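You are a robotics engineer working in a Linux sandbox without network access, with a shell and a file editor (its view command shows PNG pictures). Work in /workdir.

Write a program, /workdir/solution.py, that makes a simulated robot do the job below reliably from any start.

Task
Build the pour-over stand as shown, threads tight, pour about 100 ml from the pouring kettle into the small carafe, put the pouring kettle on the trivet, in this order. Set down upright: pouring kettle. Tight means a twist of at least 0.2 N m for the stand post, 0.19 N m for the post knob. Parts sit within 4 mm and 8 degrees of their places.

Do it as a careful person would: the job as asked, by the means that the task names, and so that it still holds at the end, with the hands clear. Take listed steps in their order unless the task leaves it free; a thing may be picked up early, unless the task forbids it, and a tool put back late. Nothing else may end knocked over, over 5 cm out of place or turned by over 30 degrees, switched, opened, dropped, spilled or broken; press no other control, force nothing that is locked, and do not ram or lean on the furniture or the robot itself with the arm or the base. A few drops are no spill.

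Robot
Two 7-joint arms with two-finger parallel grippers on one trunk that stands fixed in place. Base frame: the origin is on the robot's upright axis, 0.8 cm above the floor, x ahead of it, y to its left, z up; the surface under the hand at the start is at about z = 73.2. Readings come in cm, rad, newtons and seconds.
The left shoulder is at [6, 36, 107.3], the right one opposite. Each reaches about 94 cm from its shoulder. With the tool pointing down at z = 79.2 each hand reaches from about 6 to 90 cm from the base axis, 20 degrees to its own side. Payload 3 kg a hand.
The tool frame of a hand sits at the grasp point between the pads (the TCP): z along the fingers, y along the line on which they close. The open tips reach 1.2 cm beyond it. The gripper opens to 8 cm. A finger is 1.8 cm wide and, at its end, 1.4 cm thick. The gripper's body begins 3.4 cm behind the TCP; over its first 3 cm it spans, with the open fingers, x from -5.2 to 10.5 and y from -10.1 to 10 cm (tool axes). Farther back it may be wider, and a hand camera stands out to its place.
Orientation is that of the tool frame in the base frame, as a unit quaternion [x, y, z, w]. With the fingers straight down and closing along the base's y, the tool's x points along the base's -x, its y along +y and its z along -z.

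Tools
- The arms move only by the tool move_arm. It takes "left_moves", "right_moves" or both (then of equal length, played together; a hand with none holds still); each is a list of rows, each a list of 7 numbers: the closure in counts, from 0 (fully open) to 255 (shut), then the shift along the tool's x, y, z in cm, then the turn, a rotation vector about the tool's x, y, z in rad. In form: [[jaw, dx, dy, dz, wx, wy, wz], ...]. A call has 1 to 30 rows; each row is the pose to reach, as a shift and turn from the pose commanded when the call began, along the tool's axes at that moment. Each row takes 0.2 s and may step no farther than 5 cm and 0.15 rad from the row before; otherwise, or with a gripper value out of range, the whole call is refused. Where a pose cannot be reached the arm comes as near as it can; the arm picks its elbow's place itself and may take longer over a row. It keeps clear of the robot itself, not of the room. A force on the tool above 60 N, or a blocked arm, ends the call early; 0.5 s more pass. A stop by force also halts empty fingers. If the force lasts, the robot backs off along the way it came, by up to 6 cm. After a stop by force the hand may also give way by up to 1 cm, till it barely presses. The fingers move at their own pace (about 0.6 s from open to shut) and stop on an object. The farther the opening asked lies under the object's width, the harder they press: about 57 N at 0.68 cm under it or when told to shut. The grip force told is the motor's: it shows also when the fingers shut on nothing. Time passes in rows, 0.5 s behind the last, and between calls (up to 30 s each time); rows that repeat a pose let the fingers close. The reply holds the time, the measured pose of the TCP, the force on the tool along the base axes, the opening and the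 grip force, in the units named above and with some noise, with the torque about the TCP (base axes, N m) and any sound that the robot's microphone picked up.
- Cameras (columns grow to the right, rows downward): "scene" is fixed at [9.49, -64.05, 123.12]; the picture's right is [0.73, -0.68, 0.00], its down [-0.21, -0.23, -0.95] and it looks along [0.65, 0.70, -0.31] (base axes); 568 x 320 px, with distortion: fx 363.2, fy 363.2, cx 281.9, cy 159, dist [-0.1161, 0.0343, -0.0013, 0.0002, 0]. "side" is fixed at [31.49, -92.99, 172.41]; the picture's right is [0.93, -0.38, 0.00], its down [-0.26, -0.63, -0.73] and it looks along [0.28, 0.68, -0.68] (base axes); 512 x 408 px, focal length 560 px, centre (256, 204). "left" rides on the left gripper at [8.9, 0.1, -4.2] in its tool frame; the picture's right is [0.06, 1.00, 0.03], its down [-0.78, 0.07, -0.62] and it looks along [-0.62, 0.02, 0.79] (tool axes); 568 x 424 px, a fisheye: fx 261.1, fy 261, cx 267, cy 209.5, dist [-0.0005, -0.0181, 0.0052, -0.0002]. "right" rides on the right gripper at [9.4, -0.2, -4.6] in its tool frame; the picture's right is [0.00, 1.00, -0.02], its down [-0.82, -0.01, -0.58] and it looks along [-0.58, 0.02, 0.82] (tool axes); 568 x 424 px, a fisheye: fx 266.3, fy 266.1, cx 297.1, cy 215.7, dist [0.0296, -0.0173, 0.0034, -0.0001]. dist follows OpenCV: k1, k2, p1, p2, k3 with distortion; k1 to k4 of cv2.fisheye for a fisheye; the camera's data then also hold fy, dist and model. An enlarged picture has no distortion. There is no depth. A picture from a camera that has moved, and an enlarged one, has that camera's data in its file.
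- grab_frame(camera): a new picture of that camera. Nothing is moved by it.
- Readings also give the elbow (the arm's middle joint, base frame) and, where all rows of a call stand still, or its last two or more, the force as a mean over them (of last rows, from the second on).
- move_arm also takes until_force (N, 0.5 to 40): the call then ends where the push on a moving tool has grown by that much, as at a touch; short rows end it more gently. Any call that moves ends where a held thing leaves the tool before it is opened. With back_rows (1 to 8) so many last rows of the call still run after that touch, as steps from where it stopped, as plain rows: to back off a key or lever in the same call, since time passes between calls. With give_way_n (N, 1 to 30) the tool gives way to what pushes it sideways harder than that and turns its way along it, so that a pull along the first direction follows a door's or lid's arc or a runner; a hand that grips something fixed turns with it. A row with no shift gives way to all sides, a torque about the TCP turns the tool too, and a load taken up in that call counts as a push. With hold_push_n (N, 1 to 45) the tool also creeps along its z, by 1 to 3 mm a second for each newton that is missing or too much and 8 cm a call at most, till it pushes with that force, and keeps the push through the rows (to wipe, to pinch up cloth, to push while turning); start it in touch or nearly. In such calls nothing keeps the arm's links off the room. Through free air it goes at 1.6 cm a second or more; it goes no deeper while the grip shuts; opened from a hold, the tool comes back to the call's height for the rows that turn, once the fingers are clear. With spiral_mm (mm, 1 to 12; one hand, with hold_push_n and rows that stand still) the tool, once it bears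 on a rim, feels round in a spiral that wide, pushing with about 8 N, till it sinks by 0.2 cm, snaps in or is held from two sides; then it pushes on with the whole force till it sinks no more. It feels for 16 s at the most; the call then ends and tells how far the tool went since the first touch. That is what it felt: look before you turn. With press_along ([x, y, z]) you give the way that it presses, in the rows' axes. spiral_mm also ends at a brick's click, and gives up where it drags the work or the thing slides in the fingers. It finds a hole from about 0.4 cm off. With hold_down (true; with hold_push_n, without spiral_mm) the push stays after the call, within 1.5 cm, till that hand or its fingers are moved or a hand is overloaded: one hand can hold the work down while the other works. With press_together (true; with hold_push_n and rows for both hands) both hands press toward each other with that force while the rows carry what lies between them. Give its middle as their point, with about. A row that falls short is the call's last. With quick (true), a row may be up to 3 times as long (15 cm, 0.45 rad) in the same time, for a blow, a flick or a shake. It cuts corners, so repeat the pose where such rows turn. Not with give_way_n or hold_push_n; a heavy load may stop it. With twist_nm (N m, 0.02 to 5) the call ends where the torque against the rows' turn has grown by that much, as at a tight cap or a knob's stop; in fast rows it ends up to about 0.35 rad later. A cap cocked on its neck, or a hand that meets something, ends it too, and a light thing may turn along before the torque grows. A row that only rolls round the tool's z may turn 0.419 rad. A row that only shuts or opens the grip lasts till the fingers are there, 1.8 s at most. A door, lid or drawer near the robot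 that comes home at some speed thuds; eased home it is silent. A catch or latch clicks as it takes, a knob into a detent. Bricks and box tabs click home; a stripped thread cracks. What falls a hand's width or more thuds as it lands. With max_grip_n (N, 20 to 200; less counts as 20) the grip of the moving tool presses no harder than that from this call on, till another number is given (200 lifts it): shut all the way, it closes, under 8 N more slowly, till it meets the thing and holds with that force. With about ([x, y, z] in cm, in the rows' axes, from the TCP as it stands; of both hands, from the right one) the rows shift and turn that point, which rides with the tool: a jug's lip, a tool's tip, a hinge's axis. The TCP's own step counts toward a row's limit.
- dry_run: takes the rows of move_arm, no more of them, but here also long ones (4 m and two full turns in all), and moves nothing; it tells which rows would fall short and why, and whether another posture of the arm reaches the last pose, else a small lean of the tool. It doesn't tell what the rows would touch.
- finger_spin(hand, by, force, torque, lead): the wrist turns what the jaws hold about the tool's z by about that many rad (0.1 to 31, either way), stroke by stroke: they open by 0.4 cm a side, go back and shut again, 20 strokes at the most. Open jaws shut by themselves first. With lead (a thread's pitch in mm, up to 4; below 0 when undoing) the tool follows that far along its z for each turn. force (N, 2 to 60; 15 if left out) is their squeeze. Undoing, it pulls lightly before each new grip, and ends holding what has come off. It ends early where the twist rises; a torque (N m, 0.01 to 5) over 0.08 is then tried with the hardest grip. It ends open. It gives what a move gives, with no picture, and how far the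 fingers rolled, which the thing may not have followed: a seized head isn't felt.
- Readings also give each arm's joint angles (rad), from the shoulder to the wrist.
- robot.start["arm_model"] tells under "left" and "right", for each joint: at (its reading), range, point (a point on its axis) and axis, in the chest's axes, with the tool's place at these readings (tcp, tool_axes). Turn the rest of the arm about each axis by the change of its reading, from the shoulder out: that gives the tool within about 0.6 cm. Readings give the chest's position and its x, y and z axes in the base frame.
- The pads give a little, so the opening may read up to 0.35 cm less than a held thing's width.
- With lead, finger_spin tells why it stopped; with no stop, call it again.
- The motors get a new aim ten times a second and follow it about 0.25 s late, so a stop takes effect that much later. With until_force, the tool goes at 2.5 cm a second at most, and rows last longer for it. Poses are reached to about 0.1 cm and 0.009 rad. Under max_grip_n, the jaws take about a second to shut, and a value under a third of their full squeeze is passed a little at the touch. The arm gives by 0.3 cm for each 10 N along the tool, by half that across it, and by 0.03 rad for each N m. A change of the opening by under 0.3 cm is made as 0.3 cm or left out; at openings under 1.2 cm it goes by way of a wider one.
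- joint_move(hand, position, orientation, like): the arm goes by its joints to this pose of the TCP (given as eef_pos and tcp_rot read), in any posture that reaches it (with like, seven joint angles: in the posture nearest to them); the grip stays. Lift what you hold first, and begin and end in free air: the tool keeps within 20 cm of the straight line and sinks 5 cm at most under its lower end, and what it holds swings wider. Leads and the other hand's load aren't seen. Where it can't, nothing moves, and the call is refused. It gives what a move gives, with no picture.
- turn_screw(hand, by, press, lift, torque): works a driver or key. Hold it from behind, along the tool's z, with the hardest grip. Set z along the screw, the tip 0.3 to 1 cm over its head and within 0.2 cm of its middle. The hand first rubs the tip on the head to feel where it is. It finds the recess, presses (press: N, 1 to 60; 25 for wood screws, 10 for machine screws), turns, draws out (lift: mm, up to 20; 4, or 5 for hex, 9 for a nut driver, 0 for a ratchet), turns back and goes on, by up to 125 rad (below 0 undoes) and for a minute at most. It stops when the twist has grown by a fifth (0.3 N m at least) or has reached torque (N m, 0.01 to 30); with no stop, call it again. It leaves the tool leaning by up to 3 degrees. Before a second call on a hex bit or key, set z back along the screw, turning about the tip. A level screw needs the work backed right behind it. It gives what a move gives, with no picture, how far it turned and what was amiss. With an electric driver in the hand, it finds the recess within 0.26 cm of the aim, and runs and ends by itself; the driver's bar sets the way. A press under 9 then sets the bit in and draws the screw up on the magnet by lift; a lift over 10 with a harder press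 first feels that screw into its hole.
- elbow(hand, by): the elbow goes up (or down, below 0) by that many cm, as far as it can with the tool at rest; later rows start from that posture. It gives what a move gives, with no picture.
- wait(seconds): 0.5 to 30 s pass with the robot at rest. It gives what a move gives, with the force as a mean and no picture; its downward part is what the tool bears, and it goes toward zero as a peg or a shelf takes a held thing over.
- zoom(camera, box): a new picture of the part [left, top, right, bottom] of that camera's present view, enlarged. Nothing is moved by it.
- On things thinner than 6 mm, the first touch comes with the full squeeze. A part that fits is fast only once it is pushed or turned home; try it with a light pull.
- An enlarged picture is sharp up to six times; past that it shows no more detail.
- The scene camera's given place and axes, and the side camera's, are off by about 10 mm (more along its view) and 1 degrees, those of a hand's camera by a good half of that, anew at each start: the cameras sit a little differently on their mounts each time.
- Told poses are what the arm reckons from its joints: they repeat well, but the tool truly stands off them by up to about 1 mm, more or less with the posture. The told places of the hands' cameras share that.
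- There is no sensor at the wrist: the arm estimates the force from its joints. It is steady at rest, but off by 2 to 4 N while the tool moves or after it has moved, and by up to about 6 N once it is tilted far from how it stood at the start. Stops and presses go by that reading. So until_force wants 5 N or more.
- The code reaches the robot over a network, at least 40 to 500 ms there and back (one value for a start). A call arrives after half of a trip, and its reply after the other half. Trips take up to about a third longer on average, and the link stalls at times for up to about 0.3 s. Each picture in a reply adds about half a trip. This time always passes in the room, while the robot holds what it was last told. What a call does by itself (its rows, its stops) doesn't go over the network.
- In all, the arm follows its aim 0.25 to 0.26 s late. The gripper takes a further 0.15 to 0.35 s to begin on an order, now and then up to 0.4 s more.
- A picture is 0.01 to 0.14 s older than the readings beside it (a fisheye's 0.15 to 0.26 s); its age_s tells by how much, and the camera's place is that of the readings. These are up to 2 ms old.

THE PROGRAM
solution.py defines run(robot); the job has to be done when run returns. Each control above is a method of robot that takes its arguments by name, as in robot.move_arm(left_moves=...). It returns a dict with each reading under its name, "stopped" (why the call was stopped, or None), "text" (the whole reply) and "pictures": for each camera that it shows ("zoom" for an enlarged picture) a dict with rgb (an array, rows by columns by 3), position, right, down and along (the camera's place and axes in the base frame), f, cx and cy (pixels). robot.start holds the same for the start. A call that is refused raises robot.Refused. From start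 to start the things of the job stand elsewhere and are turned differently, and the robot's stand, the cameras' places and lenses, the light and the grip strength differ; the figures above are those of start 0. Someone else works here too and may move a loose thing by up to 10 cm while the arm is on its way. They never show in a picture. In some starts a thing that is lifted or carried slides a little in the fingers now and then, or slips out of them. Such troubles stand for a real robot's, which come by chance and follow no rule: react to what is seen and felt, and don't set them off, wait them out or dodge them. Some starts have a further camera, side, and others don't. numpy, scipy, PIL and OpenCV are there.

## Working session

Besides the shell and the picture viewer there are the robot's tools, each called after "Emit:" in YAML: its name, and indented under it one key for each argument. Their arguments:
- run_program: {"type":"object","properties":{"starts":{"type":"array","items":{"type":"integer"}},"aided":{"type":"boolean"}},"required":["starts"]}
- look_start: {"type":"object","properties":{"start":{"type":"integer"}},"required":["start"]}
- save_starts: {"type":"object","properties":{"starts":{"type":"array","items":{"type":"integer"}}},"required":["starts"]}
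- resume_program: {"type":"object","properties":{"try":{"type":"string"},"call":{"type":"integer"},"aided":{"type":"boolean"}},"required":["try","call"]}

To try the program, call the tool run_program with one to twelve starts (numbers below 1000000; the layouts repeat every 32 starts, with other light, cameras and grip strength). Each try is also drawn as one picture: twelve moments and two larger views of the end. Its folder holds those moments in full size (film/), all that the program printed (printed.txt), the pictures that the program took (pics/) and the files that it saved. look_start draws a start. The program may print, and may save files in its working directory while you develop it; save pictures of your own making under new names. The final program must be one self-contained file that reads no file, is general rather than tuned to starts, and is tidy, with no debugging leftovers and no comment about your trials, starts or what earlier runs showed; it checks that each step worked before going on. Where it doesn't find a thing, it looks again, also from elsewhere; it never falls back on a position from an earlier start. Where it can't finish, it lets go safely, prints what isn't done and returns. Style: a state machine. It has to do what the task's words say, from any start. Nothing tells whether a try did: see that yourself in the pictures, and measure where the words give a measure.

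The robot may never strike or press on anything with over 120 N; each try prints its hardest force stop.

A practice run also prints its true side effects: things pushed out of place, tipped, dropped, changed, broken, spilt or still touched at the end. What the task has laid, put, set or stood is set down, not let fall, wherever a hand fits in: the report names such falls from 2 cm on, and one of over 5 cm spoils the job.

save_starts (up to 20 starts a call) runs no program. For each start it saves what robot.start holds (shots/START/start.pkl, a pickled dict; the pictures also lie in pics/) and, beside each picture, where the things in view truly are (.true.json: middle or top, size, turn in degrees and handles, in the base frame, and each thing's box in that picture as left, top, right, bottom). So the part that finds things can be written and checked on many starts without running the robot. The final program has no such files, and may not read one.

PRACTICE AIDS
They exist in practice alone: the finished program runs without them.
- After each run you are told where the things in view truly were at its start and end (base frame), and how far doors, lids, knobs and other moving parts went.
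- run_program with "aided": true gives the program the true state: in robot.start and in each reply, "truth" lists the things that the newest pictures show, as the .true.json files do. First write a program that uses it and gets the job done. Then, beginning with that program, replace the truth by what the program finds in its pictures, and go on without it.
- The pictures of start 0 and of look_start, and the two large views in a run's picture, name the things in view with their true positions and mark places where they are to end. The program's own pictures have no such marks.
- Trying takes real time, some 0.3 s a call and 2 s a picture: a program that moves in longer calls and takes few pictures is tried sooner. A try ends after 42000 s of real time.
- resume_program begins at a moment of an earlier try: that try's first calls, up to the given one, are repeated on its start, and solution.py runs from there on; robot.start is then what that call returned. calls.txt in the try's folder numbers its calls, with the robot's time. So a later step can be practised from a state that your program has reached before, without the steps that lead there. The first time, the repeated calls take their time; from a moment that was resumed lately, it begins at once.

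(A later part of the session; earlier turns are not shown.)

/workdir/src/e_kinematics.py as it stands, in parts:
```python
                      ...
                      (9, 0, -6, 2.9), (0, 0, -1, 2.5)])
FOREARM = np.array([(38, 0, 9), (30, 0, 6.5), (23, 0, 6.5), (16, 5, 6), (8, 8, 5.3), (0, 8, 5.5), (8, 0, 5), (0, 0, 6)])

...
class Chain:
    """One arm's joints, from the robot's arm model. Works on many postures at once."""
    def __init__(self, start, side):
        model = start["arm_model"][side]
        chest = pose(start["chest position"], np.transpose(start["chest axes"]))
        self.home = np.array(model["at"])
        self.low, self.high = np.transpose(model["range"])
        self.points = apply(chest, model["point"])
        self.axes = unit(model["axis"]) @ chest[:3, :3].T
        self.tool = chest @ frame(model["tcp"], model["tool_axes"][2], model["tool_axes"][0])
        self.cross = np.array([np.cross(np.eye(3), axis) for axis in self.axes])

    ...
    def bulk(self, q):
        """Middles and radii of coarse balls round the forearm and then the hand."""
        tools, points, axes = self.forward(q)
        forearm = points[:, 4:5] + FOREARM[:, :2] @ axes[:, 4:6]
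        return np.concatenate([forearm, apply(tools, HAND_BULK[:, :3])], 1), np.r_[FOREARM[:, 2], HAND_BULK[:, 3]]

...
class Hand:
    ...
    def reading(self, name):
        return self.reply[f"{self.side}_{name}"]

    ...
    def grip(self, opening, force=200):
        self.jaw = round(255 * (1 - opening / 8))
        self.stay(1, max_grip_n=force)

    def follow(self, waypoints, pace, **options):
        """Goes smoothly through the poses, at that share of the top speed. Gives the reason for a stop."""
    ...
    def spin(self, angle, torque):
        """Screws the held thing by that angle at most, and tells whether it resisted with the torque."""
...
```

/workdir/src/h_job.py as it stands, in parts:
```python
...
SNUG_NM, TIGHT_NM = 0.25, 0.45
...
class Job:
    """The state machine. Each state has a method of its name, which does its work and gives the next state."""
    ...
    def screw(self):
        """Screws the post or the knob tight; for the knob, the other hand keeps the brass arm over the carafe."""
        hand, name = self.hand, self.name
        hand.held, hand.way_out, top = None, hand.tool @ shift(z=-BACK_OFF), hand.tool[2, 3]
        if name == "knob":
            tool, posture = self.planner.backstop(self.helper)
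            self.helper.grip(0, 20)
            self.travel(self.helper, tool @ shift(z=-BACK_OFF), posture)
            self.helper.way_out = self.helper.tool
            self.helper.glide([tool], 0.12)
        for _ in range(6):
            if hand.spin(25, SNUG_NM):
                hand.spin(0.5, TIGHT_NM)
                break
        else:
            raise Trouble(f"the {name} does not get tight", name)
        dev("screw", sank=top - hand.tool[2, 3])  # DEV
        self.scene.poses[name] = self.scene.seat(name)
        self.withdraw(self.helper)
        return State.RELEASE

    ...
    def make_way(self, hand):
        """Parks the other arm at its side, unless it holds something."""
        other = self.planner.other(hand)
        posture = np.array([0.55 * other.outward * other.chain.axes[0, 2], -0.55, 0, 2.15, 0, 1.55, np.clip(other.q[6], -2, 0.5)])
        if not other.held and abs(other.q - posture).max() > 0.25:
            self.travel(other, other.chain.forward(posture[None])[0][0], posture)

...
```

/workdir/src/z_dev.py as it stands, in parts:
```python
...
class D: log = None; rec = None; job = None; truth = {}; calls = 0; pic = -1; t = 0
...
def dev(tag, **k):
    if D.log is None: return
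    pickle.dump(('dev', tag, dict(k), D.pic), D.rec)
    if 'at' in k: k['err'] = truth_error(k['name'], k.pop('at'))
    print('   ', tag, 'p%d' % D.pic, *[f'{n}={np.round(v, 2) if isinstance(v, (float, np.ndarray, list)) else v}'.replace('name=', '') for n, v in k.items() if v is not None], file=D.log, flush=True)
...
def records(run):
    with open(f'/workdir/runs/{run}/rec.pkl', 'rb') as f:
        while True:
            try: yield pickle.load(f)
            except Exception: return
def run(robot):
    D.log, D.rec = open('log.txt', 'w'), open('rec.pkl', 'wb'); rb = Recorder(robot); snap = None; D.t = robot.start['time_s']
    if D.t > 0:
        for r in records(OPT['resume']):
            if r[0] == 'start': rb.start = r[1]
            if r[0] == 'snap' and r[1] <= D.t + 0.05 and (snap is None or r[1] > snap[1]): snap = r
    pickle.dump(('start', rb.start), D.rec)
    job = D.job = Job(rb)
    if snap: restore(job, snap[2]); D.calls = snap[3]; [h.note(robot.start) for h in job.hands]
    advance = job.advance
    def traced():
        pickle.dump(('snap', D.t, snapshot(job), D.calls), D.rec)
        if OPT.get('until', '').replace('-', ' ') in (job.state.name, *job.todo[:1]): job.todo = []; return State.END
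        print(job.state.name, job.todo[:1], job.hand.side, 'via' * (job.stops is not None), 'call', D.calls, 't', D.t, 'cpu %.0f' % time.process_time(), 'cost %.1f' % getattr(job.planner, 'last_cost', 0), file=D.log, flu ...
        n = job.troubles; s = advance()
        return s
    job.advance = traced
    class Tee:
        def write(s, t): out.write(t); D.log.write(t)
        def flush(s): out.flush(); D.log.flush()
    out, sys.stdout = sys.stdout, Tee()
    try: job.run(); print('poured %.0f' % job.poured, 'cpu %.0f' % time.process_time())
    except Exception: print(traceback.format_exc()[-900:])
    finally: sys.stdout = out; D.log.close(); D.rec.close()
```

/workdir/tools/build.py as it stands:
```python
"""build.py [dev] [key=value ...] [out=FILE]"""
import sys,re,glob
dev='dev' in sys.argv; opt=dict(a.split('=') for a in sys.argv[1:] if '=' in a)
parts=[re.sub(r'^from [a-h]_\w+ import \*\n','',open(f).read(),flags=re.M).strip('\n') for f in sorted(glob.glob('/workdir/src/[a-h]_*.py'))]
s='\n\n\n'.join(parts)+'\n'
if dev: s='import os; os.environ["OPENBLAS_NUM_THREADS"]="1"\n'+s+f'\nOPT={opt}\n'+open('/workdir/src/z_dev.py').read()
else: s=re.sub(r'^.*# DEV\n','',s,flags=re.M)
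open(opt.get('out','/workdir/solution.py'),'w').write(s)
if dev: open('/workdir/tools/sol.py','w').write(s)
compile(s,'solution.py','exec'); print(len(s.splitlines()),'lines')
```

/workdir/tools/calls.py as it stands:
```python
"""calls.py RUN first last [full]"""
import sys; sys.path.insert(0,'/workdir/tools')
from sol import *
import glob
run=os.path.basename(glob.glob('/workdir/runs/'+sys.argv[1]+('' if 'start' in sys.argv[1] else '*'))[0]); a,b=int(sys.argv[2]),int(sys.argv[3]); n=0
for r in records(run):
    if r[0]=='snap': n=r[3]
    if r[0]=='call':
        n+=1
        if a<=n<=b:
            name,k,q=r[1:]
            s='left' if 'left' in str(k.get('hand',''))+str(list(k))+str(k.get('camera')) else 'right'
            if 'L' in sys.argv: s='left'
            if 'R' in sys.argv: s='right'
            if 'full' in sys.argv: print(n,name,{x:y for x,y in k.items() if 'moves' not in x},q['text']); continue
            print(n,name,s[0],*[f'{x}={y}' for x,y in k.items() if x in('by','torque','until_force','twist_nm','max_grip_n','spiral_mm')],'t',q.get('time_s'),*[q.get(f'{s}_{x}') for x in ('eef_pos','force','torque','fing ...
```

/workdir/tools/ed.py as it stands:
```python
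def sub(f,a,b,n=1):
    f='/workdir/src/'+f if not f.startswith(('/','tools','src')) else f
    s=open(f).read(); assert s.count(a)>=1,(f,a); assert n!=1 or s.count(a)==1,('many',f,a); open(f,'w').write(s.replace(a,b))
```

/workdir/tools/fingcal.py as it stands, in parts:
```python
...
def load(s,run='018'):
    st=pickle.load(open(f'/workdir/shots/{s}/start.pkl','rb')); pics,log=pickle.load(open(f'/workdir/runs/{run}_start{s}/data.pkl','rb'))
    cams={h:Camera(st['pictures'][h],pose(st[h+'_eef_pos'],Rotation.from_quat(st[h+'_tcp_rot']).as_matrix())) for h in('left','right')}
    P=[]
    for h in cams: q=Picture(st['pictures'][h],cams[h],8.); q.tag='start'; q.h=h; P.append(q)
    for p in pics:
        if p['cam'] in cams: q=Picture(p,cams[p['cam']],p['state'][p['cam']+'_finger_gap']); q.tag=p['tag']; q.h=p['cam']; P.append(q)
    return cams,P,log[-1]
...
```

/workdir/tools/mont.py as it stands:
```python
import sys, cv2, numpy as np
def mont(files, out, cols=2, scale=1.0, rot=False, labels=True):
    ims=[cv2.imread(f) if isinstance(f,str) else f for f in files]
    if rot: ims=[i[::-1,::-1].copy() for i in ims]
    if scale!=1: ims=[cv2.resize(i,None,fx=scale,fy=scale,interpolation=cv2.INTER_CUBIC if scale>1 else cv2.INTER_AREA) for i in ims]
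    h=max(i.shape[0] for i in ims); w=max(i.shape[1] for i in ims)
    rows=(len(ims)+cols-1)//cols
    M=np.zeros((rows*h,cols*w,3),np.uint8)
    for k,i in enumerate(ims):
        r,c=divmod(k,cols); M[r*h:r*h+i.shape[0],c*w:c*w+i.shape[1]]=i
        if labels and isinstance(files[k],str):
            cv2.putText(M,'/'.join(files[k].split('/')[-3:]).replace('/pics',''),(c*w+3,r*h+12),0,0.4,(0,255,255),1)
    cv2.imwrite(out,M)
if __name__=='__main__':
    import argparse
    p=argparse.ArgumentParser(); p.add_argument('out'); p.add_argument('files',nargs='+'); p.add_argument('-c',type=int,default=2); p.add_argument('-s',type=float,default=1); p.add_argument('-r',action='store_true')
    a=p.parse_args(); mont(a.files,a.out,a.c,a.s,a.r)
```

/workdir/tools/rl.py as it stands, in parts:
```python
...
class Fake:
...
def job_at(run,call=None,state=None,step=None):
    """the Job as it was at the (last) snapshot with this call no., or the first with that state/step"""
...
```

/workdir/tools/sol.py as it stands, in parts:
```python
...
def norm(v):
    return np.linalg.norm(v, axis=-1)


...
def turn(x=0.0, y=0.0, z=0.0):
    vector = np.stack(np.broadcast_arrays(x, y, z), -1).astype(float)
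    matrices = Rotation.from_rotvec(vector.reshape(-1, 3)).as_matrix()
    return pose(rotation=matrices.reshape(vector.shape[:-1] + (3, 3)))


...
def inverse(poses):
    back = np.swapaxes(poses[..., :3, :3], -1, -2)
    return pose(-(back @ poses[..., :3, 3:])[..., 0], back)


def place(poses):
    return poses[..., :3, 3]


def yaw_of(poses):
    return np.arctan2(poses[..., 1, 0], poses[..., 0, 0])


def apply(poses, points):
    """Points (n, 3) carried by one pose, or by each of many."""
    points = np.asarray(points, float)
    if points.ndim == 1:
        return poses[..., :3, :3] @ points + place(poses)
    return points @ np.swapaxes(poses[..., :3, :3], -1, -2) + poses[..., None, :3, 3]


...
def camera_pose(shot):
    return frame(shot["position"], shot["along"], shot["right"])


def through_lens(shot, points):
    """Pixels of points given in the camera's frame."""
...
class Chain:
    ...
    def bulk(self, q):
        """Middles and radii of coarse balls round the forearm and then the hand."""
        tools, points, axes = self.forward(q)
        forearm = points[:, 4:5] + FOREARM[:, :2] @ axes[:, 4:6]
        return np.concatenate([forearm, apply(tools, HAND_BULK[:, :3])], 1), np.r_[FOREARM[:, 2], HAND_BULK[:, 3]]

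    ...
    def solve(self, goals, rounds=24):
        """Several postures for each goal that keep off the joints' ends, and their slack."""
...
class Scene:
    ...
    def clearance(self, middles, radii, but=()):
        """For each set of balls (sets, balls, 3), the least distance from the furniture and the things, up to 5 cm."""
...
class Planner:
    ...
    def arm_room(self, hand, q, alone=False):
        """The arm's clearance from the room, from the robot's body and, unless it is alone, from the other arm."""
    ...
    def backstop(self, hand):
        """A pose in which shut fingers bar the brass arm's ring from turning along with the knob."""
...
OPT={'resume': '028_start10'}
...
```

```bash
cd /workdir && cat > tmp/t.py <<'E'
import sys; sys.path.insert(0,'tools')
from rl import *
job=job_at('029',state='SCREW',step='knob'); P=job.planner; hand=job.helper
orig=P.reach
def reach(hand,tools,gap,but=(),rise=0,back=0,alone=True):
    print(hand.chain.low,hand.chain.high)
    print('near',norm(apply(tools, [0, 0, -21]) - hand.chain.points[0])[::7])
    q,s=hand.chain.solve(tools); print('slack',s.max(1).reshape(-1,7))
    ok=s>0.03; print(P.arm_room(hand,q[ok],True)); print(q[ok][:10])
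    raise SystemExit
P.reach=reach
P.backstop(hand)
E
python tmp/t.py 2>&1 | tail -40; grep -n "stop" tmp/*.py | head -5; python - <<'E'
import pickle
pics,log=pickle.load(open('/workdir/runs/012_start10/data.pkl','rb'))
n=0
for l in log:
    r=l[-1] if isinstance(l,(tuple,list)) else l
    if isinstance(r,dict) and 'fingers rolled' in r: print(r['right_joint angles'],r['right_eef_pos'],r['right_tcp_rot'],r['left_joint angles']); break
E
```

```text
[-2.86 -1.73 -2.86  0.1  -2.86 -0.58 -3.65] [2.86 1.73 2.86 3.04 2.86 3.12 2.08]
near [66.72 63.11 61.59 62.41 65.42 66.17 62.6  61.09 61.9  64.89 66.63 63.3  61.9  62.65 65.43]
slack [[ 0.69  0.57  0.15  0.08  0.52  0.68  0.69]
 [ 0.34  0.22  0.3   0.44  0.35  0.35  0.35]
 [-0.14  0.02 -0.03 -0.08 -0.08 -0.09 -0.09]
 [ 0.25  0.32  0.19  0.18  0.21  0.21  0.27]
 [ 0.22  0.11  0.49  0.61  0.61  0.74  0.63]
 [ 0.86  0.72  0.3   0.13  0.35  0.83  0.86]
 [ 0.41  0.37  0.34  0.44  0.42  0.41  0.41]
 [-0.14 -0.13 -0.12 -0.13 -0.15 -0.17 -0.16]
 [ 0.22  0.14  0.21  0.24  0.23  0.23  0.23]
 [ 0.17  0.27  0.67  0.74  0.73  0.72  0.8 ]
 [ 0.85  0.86  0.48  0.52  0.41  0.56  0.85]
 [ 0.72  0.72  0.48  0.48  0.53  0.71  0.72]
 [ 0.32  0.27  0.31  0.34  0.26  0.25  0.27]
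 [ 0.41  0.46  0.54  0.55  0.54  0.54  0.54]
 [ 0.46  0.46  0.87  0.85  0.87  0.87  0.87]]
[-10.86 -11.12 -11.25 -11.27 -11.43 -11.75 -11.7   -9.1  -10.27 -10.4  -10.97 -11.11 -10.9  -11.11  -9.12  -9.3  -10.09 -11.23 -11.29  -4.84 -11.1  -10.97  -6.65  -6.89  -8.94  -8.9   -9.1   -8.9
  -9.1   -8.5   -6.4  -11.14  -6.63 -11.17  -9.64 -10.15  -9.69  -8.87  -9.86  -8.9   -8.9   -9.63  -8.9   -7.7   -9.5   -8.93  -7.85 -11.78 -11.71 -11.19 -11.34 -10.28 -10.85 -10.53 -10.35 -10.78
 -10.53  -8.28 -10.4  -10.72 -10.51  -9.92 -10.65 -10.48  -7.9   -1.63  -8.1   -8.3   -7.7   -8.3   -8.09  -6.73  -1.76  -1.4   -2.68  -6.9   -6.9   -7.9   -8.1   -7.9   -8.1   -7.    -7.    -6.5
  -7.3   -7.3   -4.03  -8.75  -7.87  -4.51 -15.6   -5.62  -4.23 -19.96  -4.85  -7.    -6.8   -7.    -7.    -7.    -7.    -5.43  -5.92  -5.29  -6.89  -6.89  -6.72  -7.    -6.8   -6.72  -7.    -6.72
  -6.72  -7.    -6.72  -7.    -6.72 -15.6   -9.72 -14.88  -6.8  -15.39  -6.72 -11.52  -8.42  -6.68 -14.9   -7.21 -12.21  -1.86  -7.06  -9.5   -6.78 -12.59  -6.96  -7.06  -4.12  -7.06 -13.84  -7.03
  -7.2   -5.32  -7.18 -15.41  -7.15  -7.2   -6.01  -8.7   -9.3   -7.1   -7.14  -5.85  -3.17  -6.3   -6.31  -5.75  -5.69  -6.43  -5.48  -6.15  -6.84  -2.7   -2.15  -5.15  -5.56  -5.58  -5.55  -5.96
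  -6.45  -5.89  -6.01  -7.    -5.88  -6.29  -6.6  -18.64  -7.    -7.    -5.79  -6.4  -19.52  -7.    -5.94  -6.2  -19.35  -6.41  -0.52 -18.84  -5.76  -9.57 -18.85  -6.23   0.31 -19.27  -5.52 -14.99
  -5.76  -4.12 -19.4   -5.76 -18.34  -6.8   -7.    -5.94  -5.76 -19.48  -6.6   -7.    -5.79  -5.52  -6.08 -22.38  -6.08  -6.18  -6.8  -18.33 -21.73  -6.18  -6.25 -19.99 -20.68  -6.8   -6.31 -21.29
  -6.46  -5.9   -6.53  -6.53 -22.33  -6.33  -6.21  -4.49  -6.33  -6.31 -22.58  -5.98  -5.98  -6.24  -6.31 -22.12  -6.11 -22.37  -6.08  -6.31  -6.19 -20.88 -15.01  -2.44 -21.12  -3.5   -2.25 -21.02
 -11.45  -2.45 -21.17  -1.56  -6.   -21.16  -6.15  -2.45  -6.25 -20.77  -5.65  -2.63  -6.1   -6.09 -19.59  -5.78  -4.63  -6.4   -6.15 -16.92  -6.15 -21.22  -1.8   -6.43  -6.15 -13.33  -1.98 -20.32
  -1.98  -6.4   -5.79  -4.57  -9.65  -2.47  -6.15  -9.1   -5.15  -9.7   -6.28  -5.04  -8.9   -5.87  -4.85  -4.86  -4.85  -5.3   -5.04  -5.03  -6.04  -5.05  -9.75  -8.61  -5.12  -5.09  -7.    -9.3
  -5.06  -5.01]
[[ 0.9   0.88 -0.14  1.49 -2.17  0.91  1.03]
 [ 0.85  0.88 -0.08  1.49 -2.2   0.94  1.01]
 [ 0.82  0.88 -0.05  1.49 -2.21  0.95  1.  ]
 [ 0.82  0.88 -0.04  1.49 -2.21  0.95  1.52]
 [ 0.78  0.87  0.01  1.5  -2.24  0.97  1.51]
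 [ 0.6   0.89  0.24  1.51 -2.35  1.06  1.96]
 [ 0.53  0.9   0.33  1.52 -2.39  1.1   1.93]
 [ 1.21  0.99 -0.59  1.45 -1.95  0.7  -3.57]
 [ 0.98  0.9  -0.25  1.48 -2.12  0.86 -3.13]
 [ 0.96  0.89 -0.23  1.48 -2.13  0.87 -3.14]]
tmp/t.py:12:P.backstop(hand)
```

```bash
cd /workdir && cat > tmp/t.py <<'E'
import sys; sys.path.insert(0,'tools')
from rl import *
job=job_at('029',state='SCREW',step='knob'); P=job.planner; hand=job.helper; sc=job.scene
orig=P.reach
for n,a in sc.poses.items(): print(n,place(a),np.degrees(yaw_of(a)).round())
def reach(hand,tools,gap,but=(),rise=0,back=0,alone=True):
    q,s=hand.chain.solve(tools)
    ok=s>0.03; q=q[ok][[0,60,150]]; m,r=hand.chain.bulk(q)
    for k in range(3): print(q[k]); print(m[k,:11].T); print(sc.clearance(m[k,:11,None],0))
    raise SystemExit
P.reach=reach
P.backstop(hand)
E
python tmp/t.py 2>&1 | tail -40
```

```text
base [72.93 17.67 74.07] -71.0
room [44.99 46.29 74.07] 14.0
leaflet [94.51 14.39 74.07] 18.0
kettle [72.23 -8.68 74.07] 21.0
trivet [64.57  0.01 74.07] -0.0
dripper [71.27 47.87 74.07] 0.0
cork pad [73.95 14.8  75.47] -71.0
carafe [73.95 14.8  76.47] -71.0
post [70.85 23.57 75.87] -71.0
brass arm [70.85 23.57 90.67] -71.0
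knob [70.85 23.57 93.47] 4.0
[ 0.9   0.88 -0.14  1.49 -2.17  0.91  1.03]
[[70.53 66.18 62.38 58.78 54.55 50.2  54.23 49.88 43.86 49.83 55.81]
 [25.5  21.89 18.73 11.29  5.12  1.51 11.97  8.36 12.44 12.91 13.38]
 [72.71 78.38 83.33 85.72 89.84 95.5  93.96 99.62 92.37 92.05 91.74]]
[1.4 2.6 5.  5.  5.  5.  5.  5.  5.  5.  5. ]
[ 0.36  0.87  0.2   1.52  2.27  0.85 -1.65]
[[ 81.3   76.81  72.88  73.08  71.06  66.57  64.47  59.98  60.94  63.52  66.1 ]
 [ 10.54   7.13   4.15  -0.68  -5.2   -8.61  -2.25  -5.66 -12.45  -7.04  -1.63]
 [ 73.06  78.74  83.71  90.82  97.79 103.47  94.35 100.03  92.37  92.05  91.74]]
[1.18 3.44 5.   5.   5.   5.   5.   5.   5.   5.   5.  ]
[ 0.51  0.81  0.06  1.5   2.15  0.67 -0.91]
[[ 82.72  77.79  73.47  73.06  70.47  65.54  64.23  59.3   61.21  63.71  66.21]
 [ 12.19   8.93   6.08   2.24  -1.61  -4.87  -0.04  -3.3  -11.88  -6.65  -1.42]
 [ 77.58  82.97  87.69  95.38 102.56 107.95  97.8  103.19  97.86  96.3   94.75]]
[2.36 3.47 4.72 5.   5.   5.   5.   5.   5.   5.   5.  ]
```

```bash
cd /workdir && PYTHONPATH=tools python - <<'E'
from ed import sub
sub('e_kinematics.py',"[(38, 0, 9), (30, 0, 6.5), (23, 0, 6.5), (16, 5, 6), (8, 8, 5.3), (0, 8, 5.5), (8, 0, 5), (0, 0, 6)]","[(-38, 0, 9), (-30, 0, 6.5), (-23, 0, 6.5), (-16, 5, 6), (-8, 8, 5.3), (0, 8, 5.5), (-8, 0, 5), (0, 0, 6)]")
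E
python tools/build.py dev; cat > tmp/t.py <<'E'
import sys; sys.path.insert(0,'tools')
from rl import *
ims=[]
for s,cam in ((0,'side'),(0,'scene'),(3,'scene'),(10,'scene')):
    st=pickle.load(open(f'shots/{s}/start.pkl','rb')); job=Job(Fake(st)); p=st['pictures'][cam]; im=p['rgb'][...,::-1].copy()
    for h in job.hands:
        (m,),r=h.chain.bulk(h.q[None]); L=apply(inverse(camera_pose(p)),m)
        if s==0 and cam=='side': print(h.side,m[0],st[h.side+'_elbow'],h.chain.axes[4:6])
        for u,l,rr in zip(through_lens(dict(p,model=None),L),L,r):
            if l[2]>5: cv2.circle(im,(int(u[0]),int(u[1])),int(rr*p['f']/l[2]),(255,0,255),1)
    ims.append(im)
mont(ims,'tmp/a.png',2,1)
job=job_at('029',state='SCREW',step='knob'); print(job.planner.backstop(job.helper),job.planner.last_cost)
E
python tmp/t.py 2>&1 | tail -40; ls runs/029_start10/film | head -30
```

```text
1709 lines
left [ 90.56  19.41 140.18] [15.2, 34.3, 138.61] [[-0.98  0.19  0.09]
 [ 0.2   0.98  0.  ]]
right [ 17.38 -34.77 146.56] [15.58, -35.0, 138.48] [[ 0.98  0.11 -0.17]
 [-0.12  0.99  0.  ]]
(array([[-0.11, -0.9 ,  0.42, 72.1 ],
       [-0.23,  0.43,  0.87, 10.93],
       [-0.97,  0.  , -0.26, 91.13],
       [ 0.  ,  0.  ,  0.  ,  1.  ]]), array([ 0.56,  0.82, -0.01,  1.5 ,  2.17,  0.69, -2.46])) 2.836038095212869
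00_0s.png
01_27s.png
02_59s.png
03_82s.png
04_110s.png
05_139s.png
06_178s.png
07_309s.png
08_382s.png
09_454s.png
10_567s.png
11_670s.png
```

View /workdir/tmp/a.png

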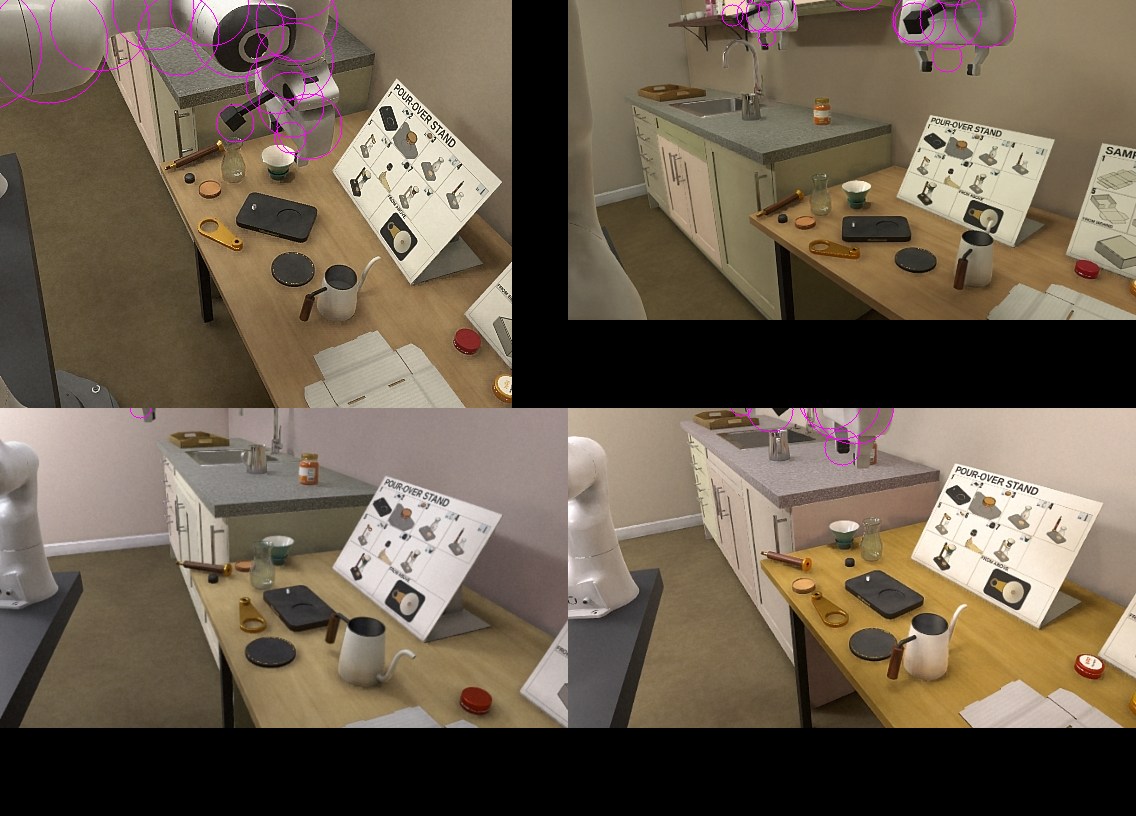

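```bash
cd /workdir && cat > tmp/t.py <<'E'
import sys; sys.path.insert(0,'tools')
from rl import *
st=pickle.load(open(f'shots/0/start.pkl','rb')); job=Job(Fake(st))
for h in job.hands: print(h.chain.low,h.chain.high); print(np.c_[h.chain.points,h.chain.axes])
E
python tmp/t.py; python tools/mont.py tmp/a.png runs/029_start10/film/0[5-8]*.png -c 2 -s 0.7
```

```text
[-2.86 -1.73 -2.86  0.1  -2.86 -0.58 -3.65] [2.86 1.73 2.86 3.04 2.86 3.12 2.08]
[[  6.    35.99 107.3    0.     0.    -1.  ]
 [  6.    35.99 107.3    0.11   0.99   0.  ]
 [  7.11  35.87 138.88  -0.03   0.    -1.  ]
 [ 15.19  34.26 138.59   0.19   0.98  -0.  ]
 [ 53.42  26.68 143.48  -0.98   0.19   0.09]
 [ 53.42  26.68 143.48   0.2    0.98   0.  ]
 [ 62.05  24.96 132.78   0.     0.     1.  ]]
[-2.86 -1.73 -2.86  0.1  -2.86 -0.58 -3.65] [2.86 1.73 2.86 3.04 2.86 3.12 2.08]
[[  6.   -36.01 107.3    0.     0.     1.  ]
 [  6.   -36.01 107.3   -0.07   1.     0.  ]
 [  7.41 -35.91 138.87   0.04   0.     1.  ]
 [ 15.6  -34.96 138.5   -0.12   0.99   0.  ]
 [ 54.58 -30.43 140.19   0.98   0.11  -0.17]
 [ 54.58 -30.43 140.19  -0.12   0.99   0.  ]
 [ 63.32 -29.42 129.49  -0.     0.    -1.  ]]
```

View /workdir/tmp/a.png

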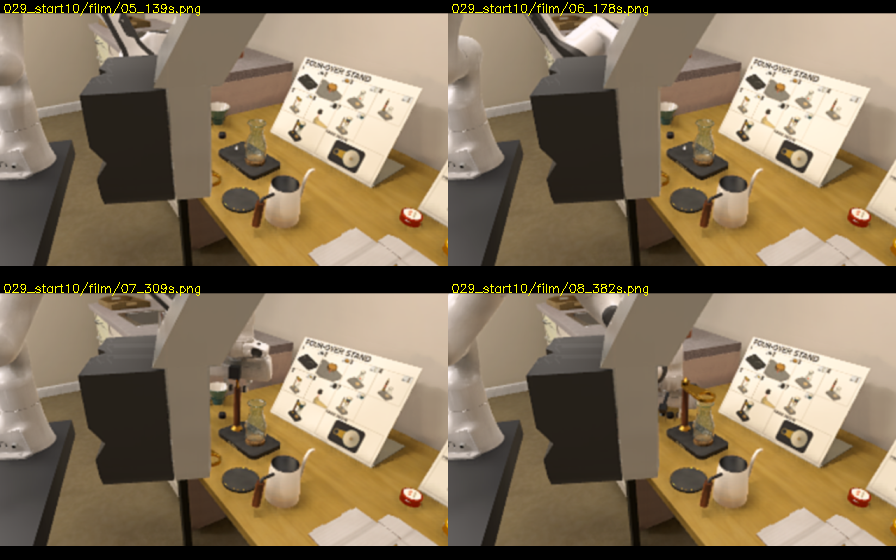

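```bash
cd /workdir && ls runs/009_start10/film runs/009_start10; python - <<'E'
import cv2
im=cv2.imread('/workdir/runs/029_start10/film.png'); print(im.shape); cv2.imwrite('/workdir/tmp/a.png',cv2.resize(im[im.shape[0]*55//100:],None,fx=.8,fy=.8))
E
```

```text
runs/009_start10:
calls.txt
data.pkl
film
film.png
pics
printed.txt
solution.py

runs/009_start10/film:
00_64s.png
01_67s.png
02_74s.png
03_82s.png
04_88s.png
05_93s.png
06_105s.png
07_111s.png
08_129s.png
09_193s.png
10_239s.png
11_239s.png
(1000, 1280, 3)
```

View /workdir/tmp/a.png

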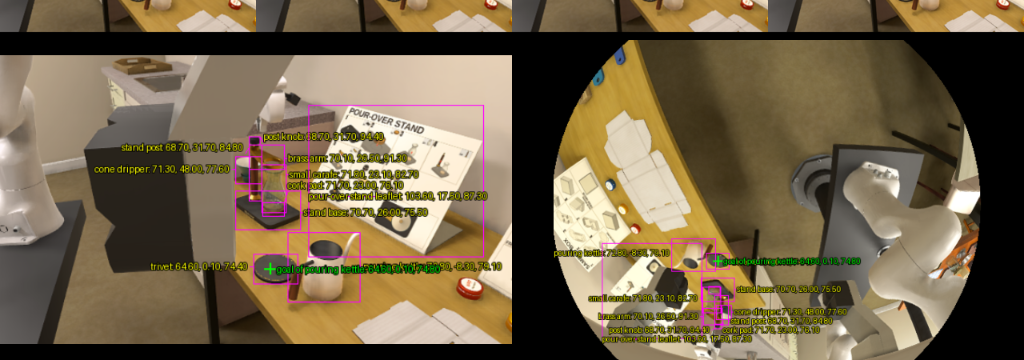

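```bash
cd /workdir && PYTHONPATH=tools python - <<'E'
from ed import sub
sub('e_kinematics.py',"[(-38, 0, 9), (-30, 0, 6.5), (-23, 0, 6.5), (-16, 5, 6), (-8, 8, 5.3), (0, 8, 5.5), (-8, 0, 5), (0, 0, 6)]","[(38, 0, 9), (30, 0, 6.5), (23, 0, 6.5), (16, 5, 6), (8, 8, 5.3), (0, 8, 5.5), (8, 0, 5), (0, 0, 6)]")
sub('e_kinematics.py',"""        self.cross = np.array""","""        self.forearm = FOREARM[:, :2] * [np.sign((self.points[3] - self.points[4]) @ self.axes[4]), 1]
        self.cross = np.array""")
sub('e_kinematics.py',"FOREARM[:, :2] @ axes[:, 4:6]","self.forearm @ axes[:, 4:6]")
sub('h_job.py',"-0.55, 0, 2.15, 0, 1.55,","-0.5, 0, 1.8, 0, 1.7,")
E
python tools/build.py dev; cat > tmp/t.py <<'E'
import sys; sys.path.insert(0,'tools')
from rl import *
ims=[]
for s in range(16):
    st=pickle.load(open(f'shots/{s}/start.pkl','rb'))
    for cam in ('side','scene'):
        if cam not in st['pictures']: continue
        p=st['pictures'][cam]; im=p['rgb'][...,::-1].copy(); ch=Chain(st,'left')
        (m,),r=ch.bulk(np.array(st['left_joint angles'])[None]); L=apply(inverse(camera_pose(p)),m); U=through_lens(dict(p,model=None),L)
        if U[7,1]<20: continue
        for u,l,rr in list(zip(U,L,r))[:8]:
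            if l[2]>5: cv2.circle(im,(int(u[0]),int(u[1])),int(rr*p['f']/l[2]),(255,0,255),1)
        ims.append(im); print(s,cam)
ims=ims[:2]+[cv2.imread(f'runs/009_start10/film/{f}.png') for f in ('01_67s','09_193s')]
mont(ims,'tmp/a.png',2,1.3)
E
python tmp/t.py
```

```text
1710 lines
1 side
8 side
```

View /workdir/tmp/a.png

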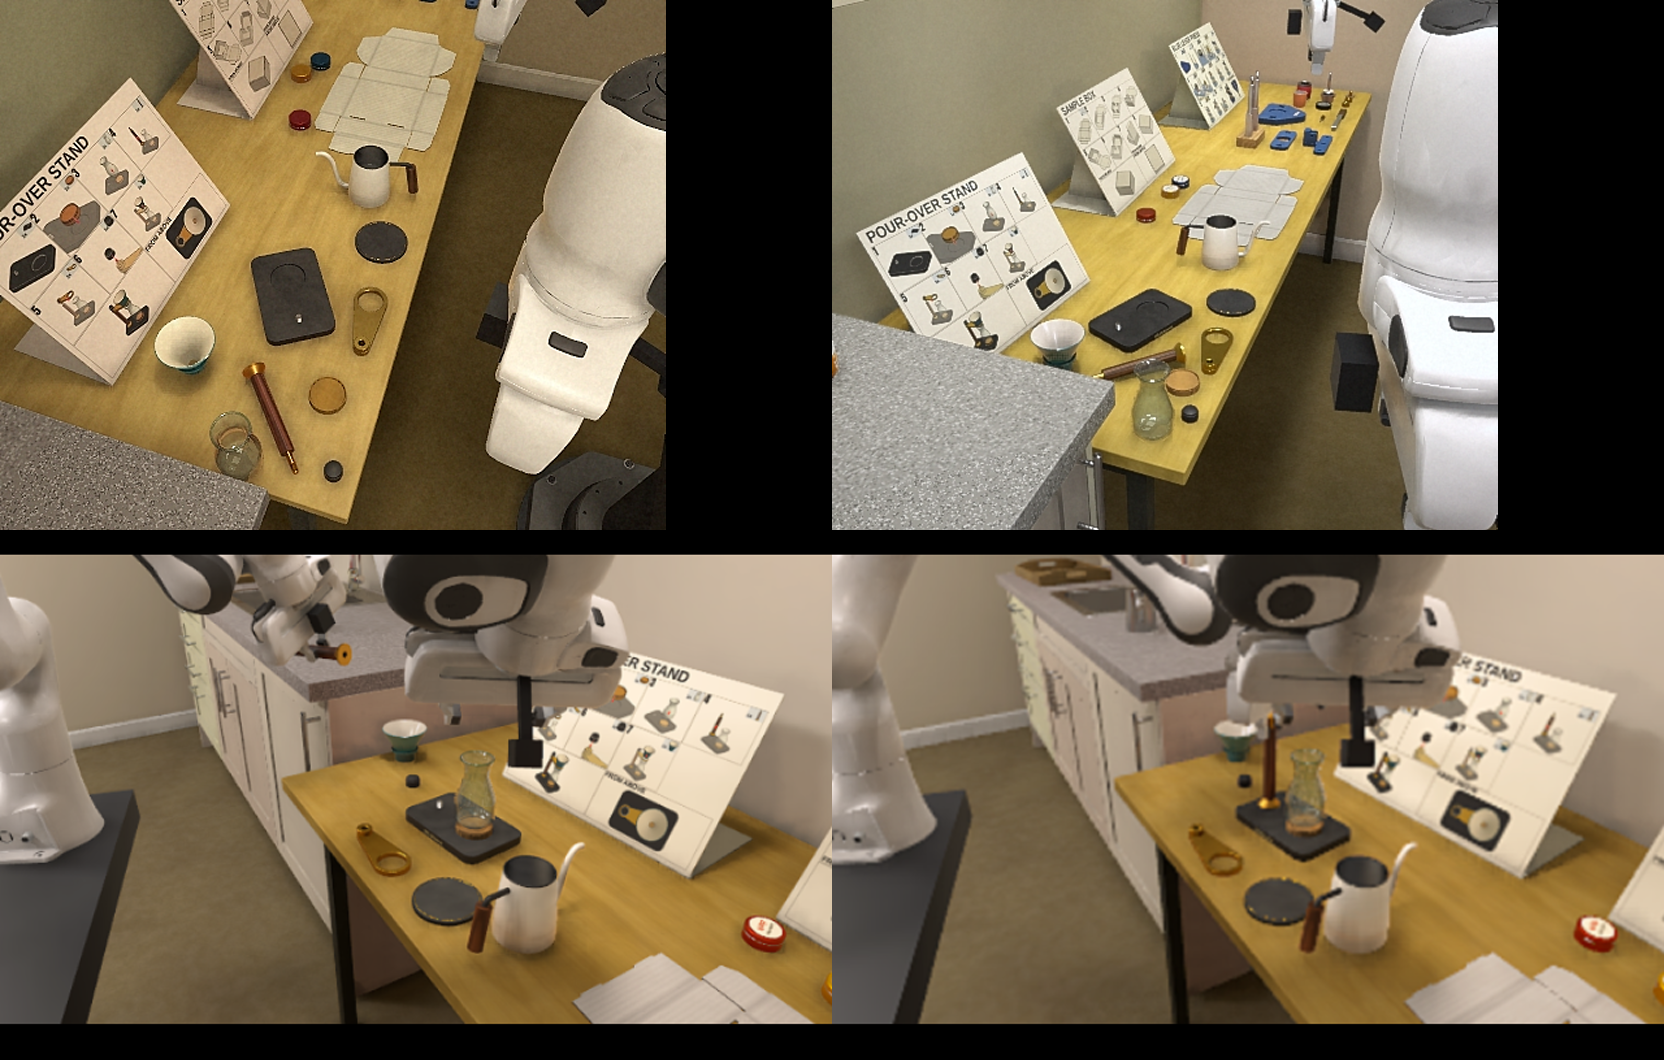

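```bash
cd /workdir && PYTHONPATH=tools python - <<'E'
from ed import sub
sub('e_kinematics.py',"FOREARM[:, :2] * [np.sign((self.points[3] - self.points[4]) @ self.axes[4]), 1]","FOREARM[:, :2] * [1, -1] * np.sign((self.points[3] - self.points[4]) @ self.axes[4])")
sub('h_job.py',"""                hand.spin(0.5, TIGHT_NM)
""","""                hand.grip(0)
                stopped = hand.follow([hand.tool @ turn(z=0.25)], 0.1, twist_nm=TIGHT_NM)
                dev("tighten", stopped=stopped, tq=hand.reading("torque"))  # DEV
""")
sub('z_dev.py',"    if D.t > 0:\n        for r in records(OPT['resume']):\n","    if D.t > 0:\n        for r in [r for run in OPT['resume'].split(',') for r in records(run) if r[0] in ('start', 'snap')]:\n")
E
python tools/build.py dev resume=029_start10; head -3 runs/029_start10/calls.txt | cut -c1-150; tail -2 runs/029_start10/calls.txt | cut -c1-150
```

```text
1712 lines
1 1.7 s move_arm
2 2.9 s move_arm
3 3.1 s zoom
318 667.0 s move_arm
319 670.0 s move_arm
```

Emit:
resume_program:
  try: "029_start10"
  call: 187
  aided: true

```text
start 10: the program ran to its end; ended at 835 s after 147 calls; force stops 0; side effects: none; picture: runs/030_start10/film.png
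truly, at the start (base frame, cm): cork pad middle [54.7, 26.9, 74.7], turned -76.0 degrees; small carafe middle [76.6, 37.3, 80.2], turned -38.0 degrees; brass arm middle [58.3, 14.7, 75.0], turned -75.0 degrees; cone dripper middle [71.3, 48.0, 77.6], turned -47.0 degrees; stand post middle [51.6, 42.5, 75.4], turned 131.0 degrees; post knob middle [69.7, 35.9, 75.0], turned -145.0 degrees; pouring kettle middle [72.8, -8.3, 79.1], turned -158.0 degrees; trivet top [64.6, 0.1, 74.8], turned -168.0 degrees; trivet middle [64.6, 0.1, 74.4], turned -78.0 degrees
truly, at the end (base frame, cm): cork pad middle [74.1, 14.7, 76.1], turned -132.0 degrees; small carafe middle [74.1, 14.8, 82.7], turned -64.0 degrees; brass arm middle [72.9, 18.3, 91.5], turned -72.0 degrees; cone dripper middle [74.0, 14.7, 92.8], turned -119.0 degrees; stand post middle [71.2, 23.4, 84.8], turned -131.0 degrees; post knob middle [71.2, 23.4, 93.5], turned -108.0 degrees; pouring kettle middle [65.1, 0.5, 79.9], turned -135.0 degrees; trivet top [64.6, 0.1, 74.8], turned -168.0 degrees
truly, parts that move: sample box inner wall turns from 90 (shut) to 0 (open) degrees: -0 at the start, -0 to -0 on the way, -0 at the end; sample box wall top turns from 90 (shut) to 0 (open) degrees: -0 at the start, -0 to -0 on the way, -0 at the end; sample box front wall turns from 90 (shut) to 0 (open) degrees: -0 at the start, -0 to -0 on the way, -0 at the end; sample box right front ear turns from 90 (shut) to 0 (open) degrees: -0 at the start, -0 to -0 on the way, -0 at the end; sample box left front ear turns from 90 (shut) to 0 (open) degrees: -0 at the start, -0 to -0 on the way, -0 at the end; sample box right side turns from 90 (shut) to 0 (open) degrees: -0 at the start, -0 to -0 on the way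, -0 at the end
poured 98 cpu 5
```

```bash
cd /workdir && cat runs/030_start10/log.txt | grep -v around | head -70
```

```text
SCREW ['knob'] left  call 187 t 409.8 cpu 1 cost 0.0
    ! finger_spin 25  {'fingers rolled': 20.769}
    ! finger_spin 25  {'fingers rolled': 15.708}
    ! finger_spin 25 the twist at the wrist rose to the torque asked for {'fingers rolled': 0.209}
    tighten p-1 tq=[-0.02  0.16  0.15]
    screw p-1 sank=1.22
RELEASE ['knob'] left  call 199 t 593.5 cpu 1 cost 2.8
CHECK ['knob'] left  call 201 t 598.2 cpu 1 cost 2.8
    measure p0 base by=[ 0.13 -0.08  0.  ] like=1.31 err=[-0.04 -0.11  0.07]
    check p0 off=[ 0.04 -0.05 -0.  ] rot=[-0.01 -0.06 -0.  ] like=1.45
PLAN ['dripper'] left  call 202 t 598.2 cpu 1 cost 2.8
PICK ['dripper'] left  call 202 t 598.2 cpu 2 cost 1.8
    measure p2 dripper by=[0.08 0.09 0.  ] like=1.39 err=[ 0.04 -0.04 -0.02]
CARRY ['dripper'] left  call 215 t 624.3 cpu 2 cost 1.8
    hold p3 dripper by=[-0.03 -0.    0.01] rot=[ 0.12 -0.36  0.2 ] like=1.38 err=[0.05 0.05 0.04]
SEAT ['dripper'] left  call 219 t 630.4 cpu 2 cost 0.8
    hold p5 dripper by=[ 0.01 -0.    0.01] rot=[ 0.1  -0.07 -0.02] like=1.39 err=[ 0.01 -0.08 -0.03]
    measure p5 base by=[ 0.   -0.01 -0.  ] like=1.51 err=[-0.04 -0.11  0.07]
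    measure p5 brass arm by=[0.05 0.02 0.  ] like=1.45 err=[-0.14  0.05  0.17]
    hold p6 dripper by=[-0. -0.  0.] rot=[ 0.02 -0.03  0.04] like=1.41 err=[ 0.07 -0.08  0.03]
    seat p6 high=-0.08
RELEASE ['dripper'] left  call 225 t 643.2 cpu 3 cost 0.8
CHECK ['dripper'] left  call 227 t 647.8 cpu 3 cost 0.8
    measure p7 base by=[-0.03 -0.04 -0.  ] like=1.47 err=[-0.02 -0.13  0.07]
    check p7 off=[-0.11 -0.06  0.  ] rot=[ 0.23 -0.37  0.  ] like=1.48
PLAN ['water'] left  call 228 t 647.8 cpu 3 cost 0.8
PICK ['water'] left  call 228 t 647.8 cpu 3 cost 2.0
    measure p9 kettle by=[0.02 0.14 0.  ] like=1.44 err=[-0.1  -0.06  0.01]
CARRY ['water'] left  call 237 t 665.9 cpu 3 cost 2.0
    hold p10 kettle by=[ 0.07 -0.    0.  ] rot=[-0.03 -0.57  0.21] like=1.37 err=[-0.15 -0.02 -0.  ]
POUR ['water'] left  call 240 t 674.8 cpu 3 cost 2.0
    measure p11 base by=[ 0.11  0.05 -0.  ] like=1.29 err=[ 0.09 -0.08  0.07]
    measure p11 cork pad by=[ 0.03 -0.43 -0.  ] like=0.9 err=[ 0.12 -0.39  0.07]
    hold p13 kettle by=[ 0.01 -0.   -0.03] rot=[-0.12 -0.57 -0.03] like=1.33 err=[-0.17 -0.06 -0.09]
    pour p14 tilt=8.0 ml=71.88 merit=0.01 w=[ 4.08  3.06 -1.02]
    hold p15 kettle by=[ 0.   -0.   -0.01] rot=[-0.09 -0.06  0.01] like=1.35 err=[-0.2  -0.02 -0.05]
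    pour p16 tilt=10.98 ml=71.88 merit=0.01 w=[-4.08 -3.06 -3.06 -4.08  2.04]
    hold p17 kettle by=[ 0.01 -0.   -0.02] rot=[-0.05 -0.04 -0.02] like=1.37 err=[-0.16 -0.06 -0.03]
    pour p18 tilt=13.96 ml=71.88 merit=0.01 w=[1.02]
    hold p19 kettle by=[-0.01 -0.    0.02] rot=[-0.04 -0.23  0.03] like=1.38 err=[-0.19 -0.13 -0.13]
    pour p20 tilt=16.94 ml=14.1 merit=0.01 w=[2.04]
    hold p21 kettle by=[ 0. -0. -0.] rot=[ 0.01 -0.06 -0.02] like=1.39 err=[-0.22 -0.11  0.  ]
    pour p22 tilt=19.92 ml=70.76 merit=0.01 w=[-1.02]
    hold p23 kettle by=[-0.   -0.   -0.01] rot=[ 0.01 -0.07  0.04] like=1.39 err=[-0.22 -0.06 -0.06]
    pour p24 tilt=22.9 ml=72.99 merit=0.01 w=[1.02]
    hold p25 kettle by=[ 0. -0.  0.] rot=[ 0.03 -0.14  0.03] like=1.39 err=[-0.25 -0.07 -0.04]
    pour p26 tilt=25.88 ml=17.97 merit=0.16 w=[-9.17  0.  ]
    hold p27 kettle by=[-0. -0.  0.] rot=[ 0.07 -0.14  0.01] like=1.38 err=[-0.26 -0.06 -0.12]
    pour p28 tilt=28.86 ml=56.32 merit=0.48 w=[ -8.15  -8.15 -70.34 -14.27  -1.02]
    hold p29 kettle by=[ 0.02 -0.   -0.01] rot=[ 0.03 -0.17 -0.03] like=1.39 err=[-0.21 -0.12 -0.07]
    pour p30 tilt=31.84 ml=83.05 merit=0.43 w=[-11.21 -30.58 -10.19  -5.1    3.06   1.02]
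    hold p31 kettle by=[ 0.02 -0.   -0.01] rot=[ 0.04 -0.26  0.01] like=1.39 err=[-0.28 -0.05 -0.04]
    pour p32 tilt=33.14 ml=97.64 merit=0.66 w=[-7.14 -4.08  4.08  3.06 -1.02]
PLAN ['kettle'] left  call 317 t 801.9 cpu 5 cost 1.0
CARRY ['kettle'] left  call 317 t 801.9 cpu 5 cost 1.0
    hold p33 kettle by=[ 0.   -0.    0.01] rot=[-0.02 -0.19 -0.02] like=1.34 err=[-0.21 -0.06 -0.12]
SEAT ['kettle'] left  call 322 t 813.7 cpu 5 cost 1.0
    hold p35 kettle by=[ 0.01 -0.   -0.01] rot=[-0.09 -0.19  0.02] like=1.32 err=[-0.18  0.01 -0.03]
    measure p35 trivet by=[-0.    0.14 -0.  ] like=1.52 err=[-0.03  0.04  0.07]
    hold p36 kettle by=[ 0. -0. -0.] rot=[ 0.01 -0.05 -0.03] like=1.34 err=[-0.17 -0.03 -0.08]
    seat p36 high=-0.04
RELEASE ['kettle'] left  call 327 t 822.1 cpu 5 cost 1.0
CHECK ['kettle'] left  call 329 t 826.8 cpu 5 cost 1.0
    measure p37 trivet by=[ 0.03 -0.02 -0.  ] like=1.48 err=[-0.    0.02  0.07]
    check p37 off=[ 0.05 -0.03  0.  ] rot=[-0.21  0.13  0.08] like=1.4
PLAN [] left  call 330 t 826.8 cpu 5 cost 1.0
PARK [] left  call 330 t 826.8 cpu 5 cost 1.0
poured 98 cpu 5
```

```bash
cd /workdir; python tools/calls.py 030 193 200 L; python tools/rl.py 030 12,26,28,30,32,31 3 0.7 plain
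```

```text
193 move_arm l t 427.1 [71.05, 23.3, 94.92] [-3.5, -0.5, 1.5] [-0.19, 0.16, 0.1] 2.53 
194 finger_spin l by=25 torque=0.25 t 494.5 [71.05, 23.37, 94.2] [0.8, -0.5, 2.9] [-0.1, 0.07, -0.11] 3.95 
195 finger_spin l by=25 torque=0.25 t 560.2 [71.1, 23.34, 93.72] [0.6, -0.7, 1.4] [-0.02, -0.17, -0.03] 3.95 
196 finger_spin l by=25 torque=0.25 t 582.2 [71.14, 23.29, 93.71] [0.4, -1.1, 1.2] [0.16, -0.1, 0.17] 3.97 the twist at the wrist rose to the torqu
197 move_arm l max_grip_n=200 t 583.6 [71.14, 23.3, 93.71] [0.2, -1.2, 1.3] [0.18, -0.12, 0.22] 2.55 
198 move_arm l twist_nm=0.45 t 590.1 [71.11, 23.29, 93.7] [1.1, 0.6, 1.0] [-0.02, 0.16, 0.15] 2.53 
199 move_arm l t 593.5 [71.11, 23.29, 93.7] [0.9, 0.4, 1.0] [-0.01, 0.17, 0.15] 2.53 
200 move_arm l max_grip_n=200 t 594.9 [71.11, 23.29, 93.7] [0.1, -0.1, 1.0] [-0.05, 0.1, 0.04] 4.43 
```

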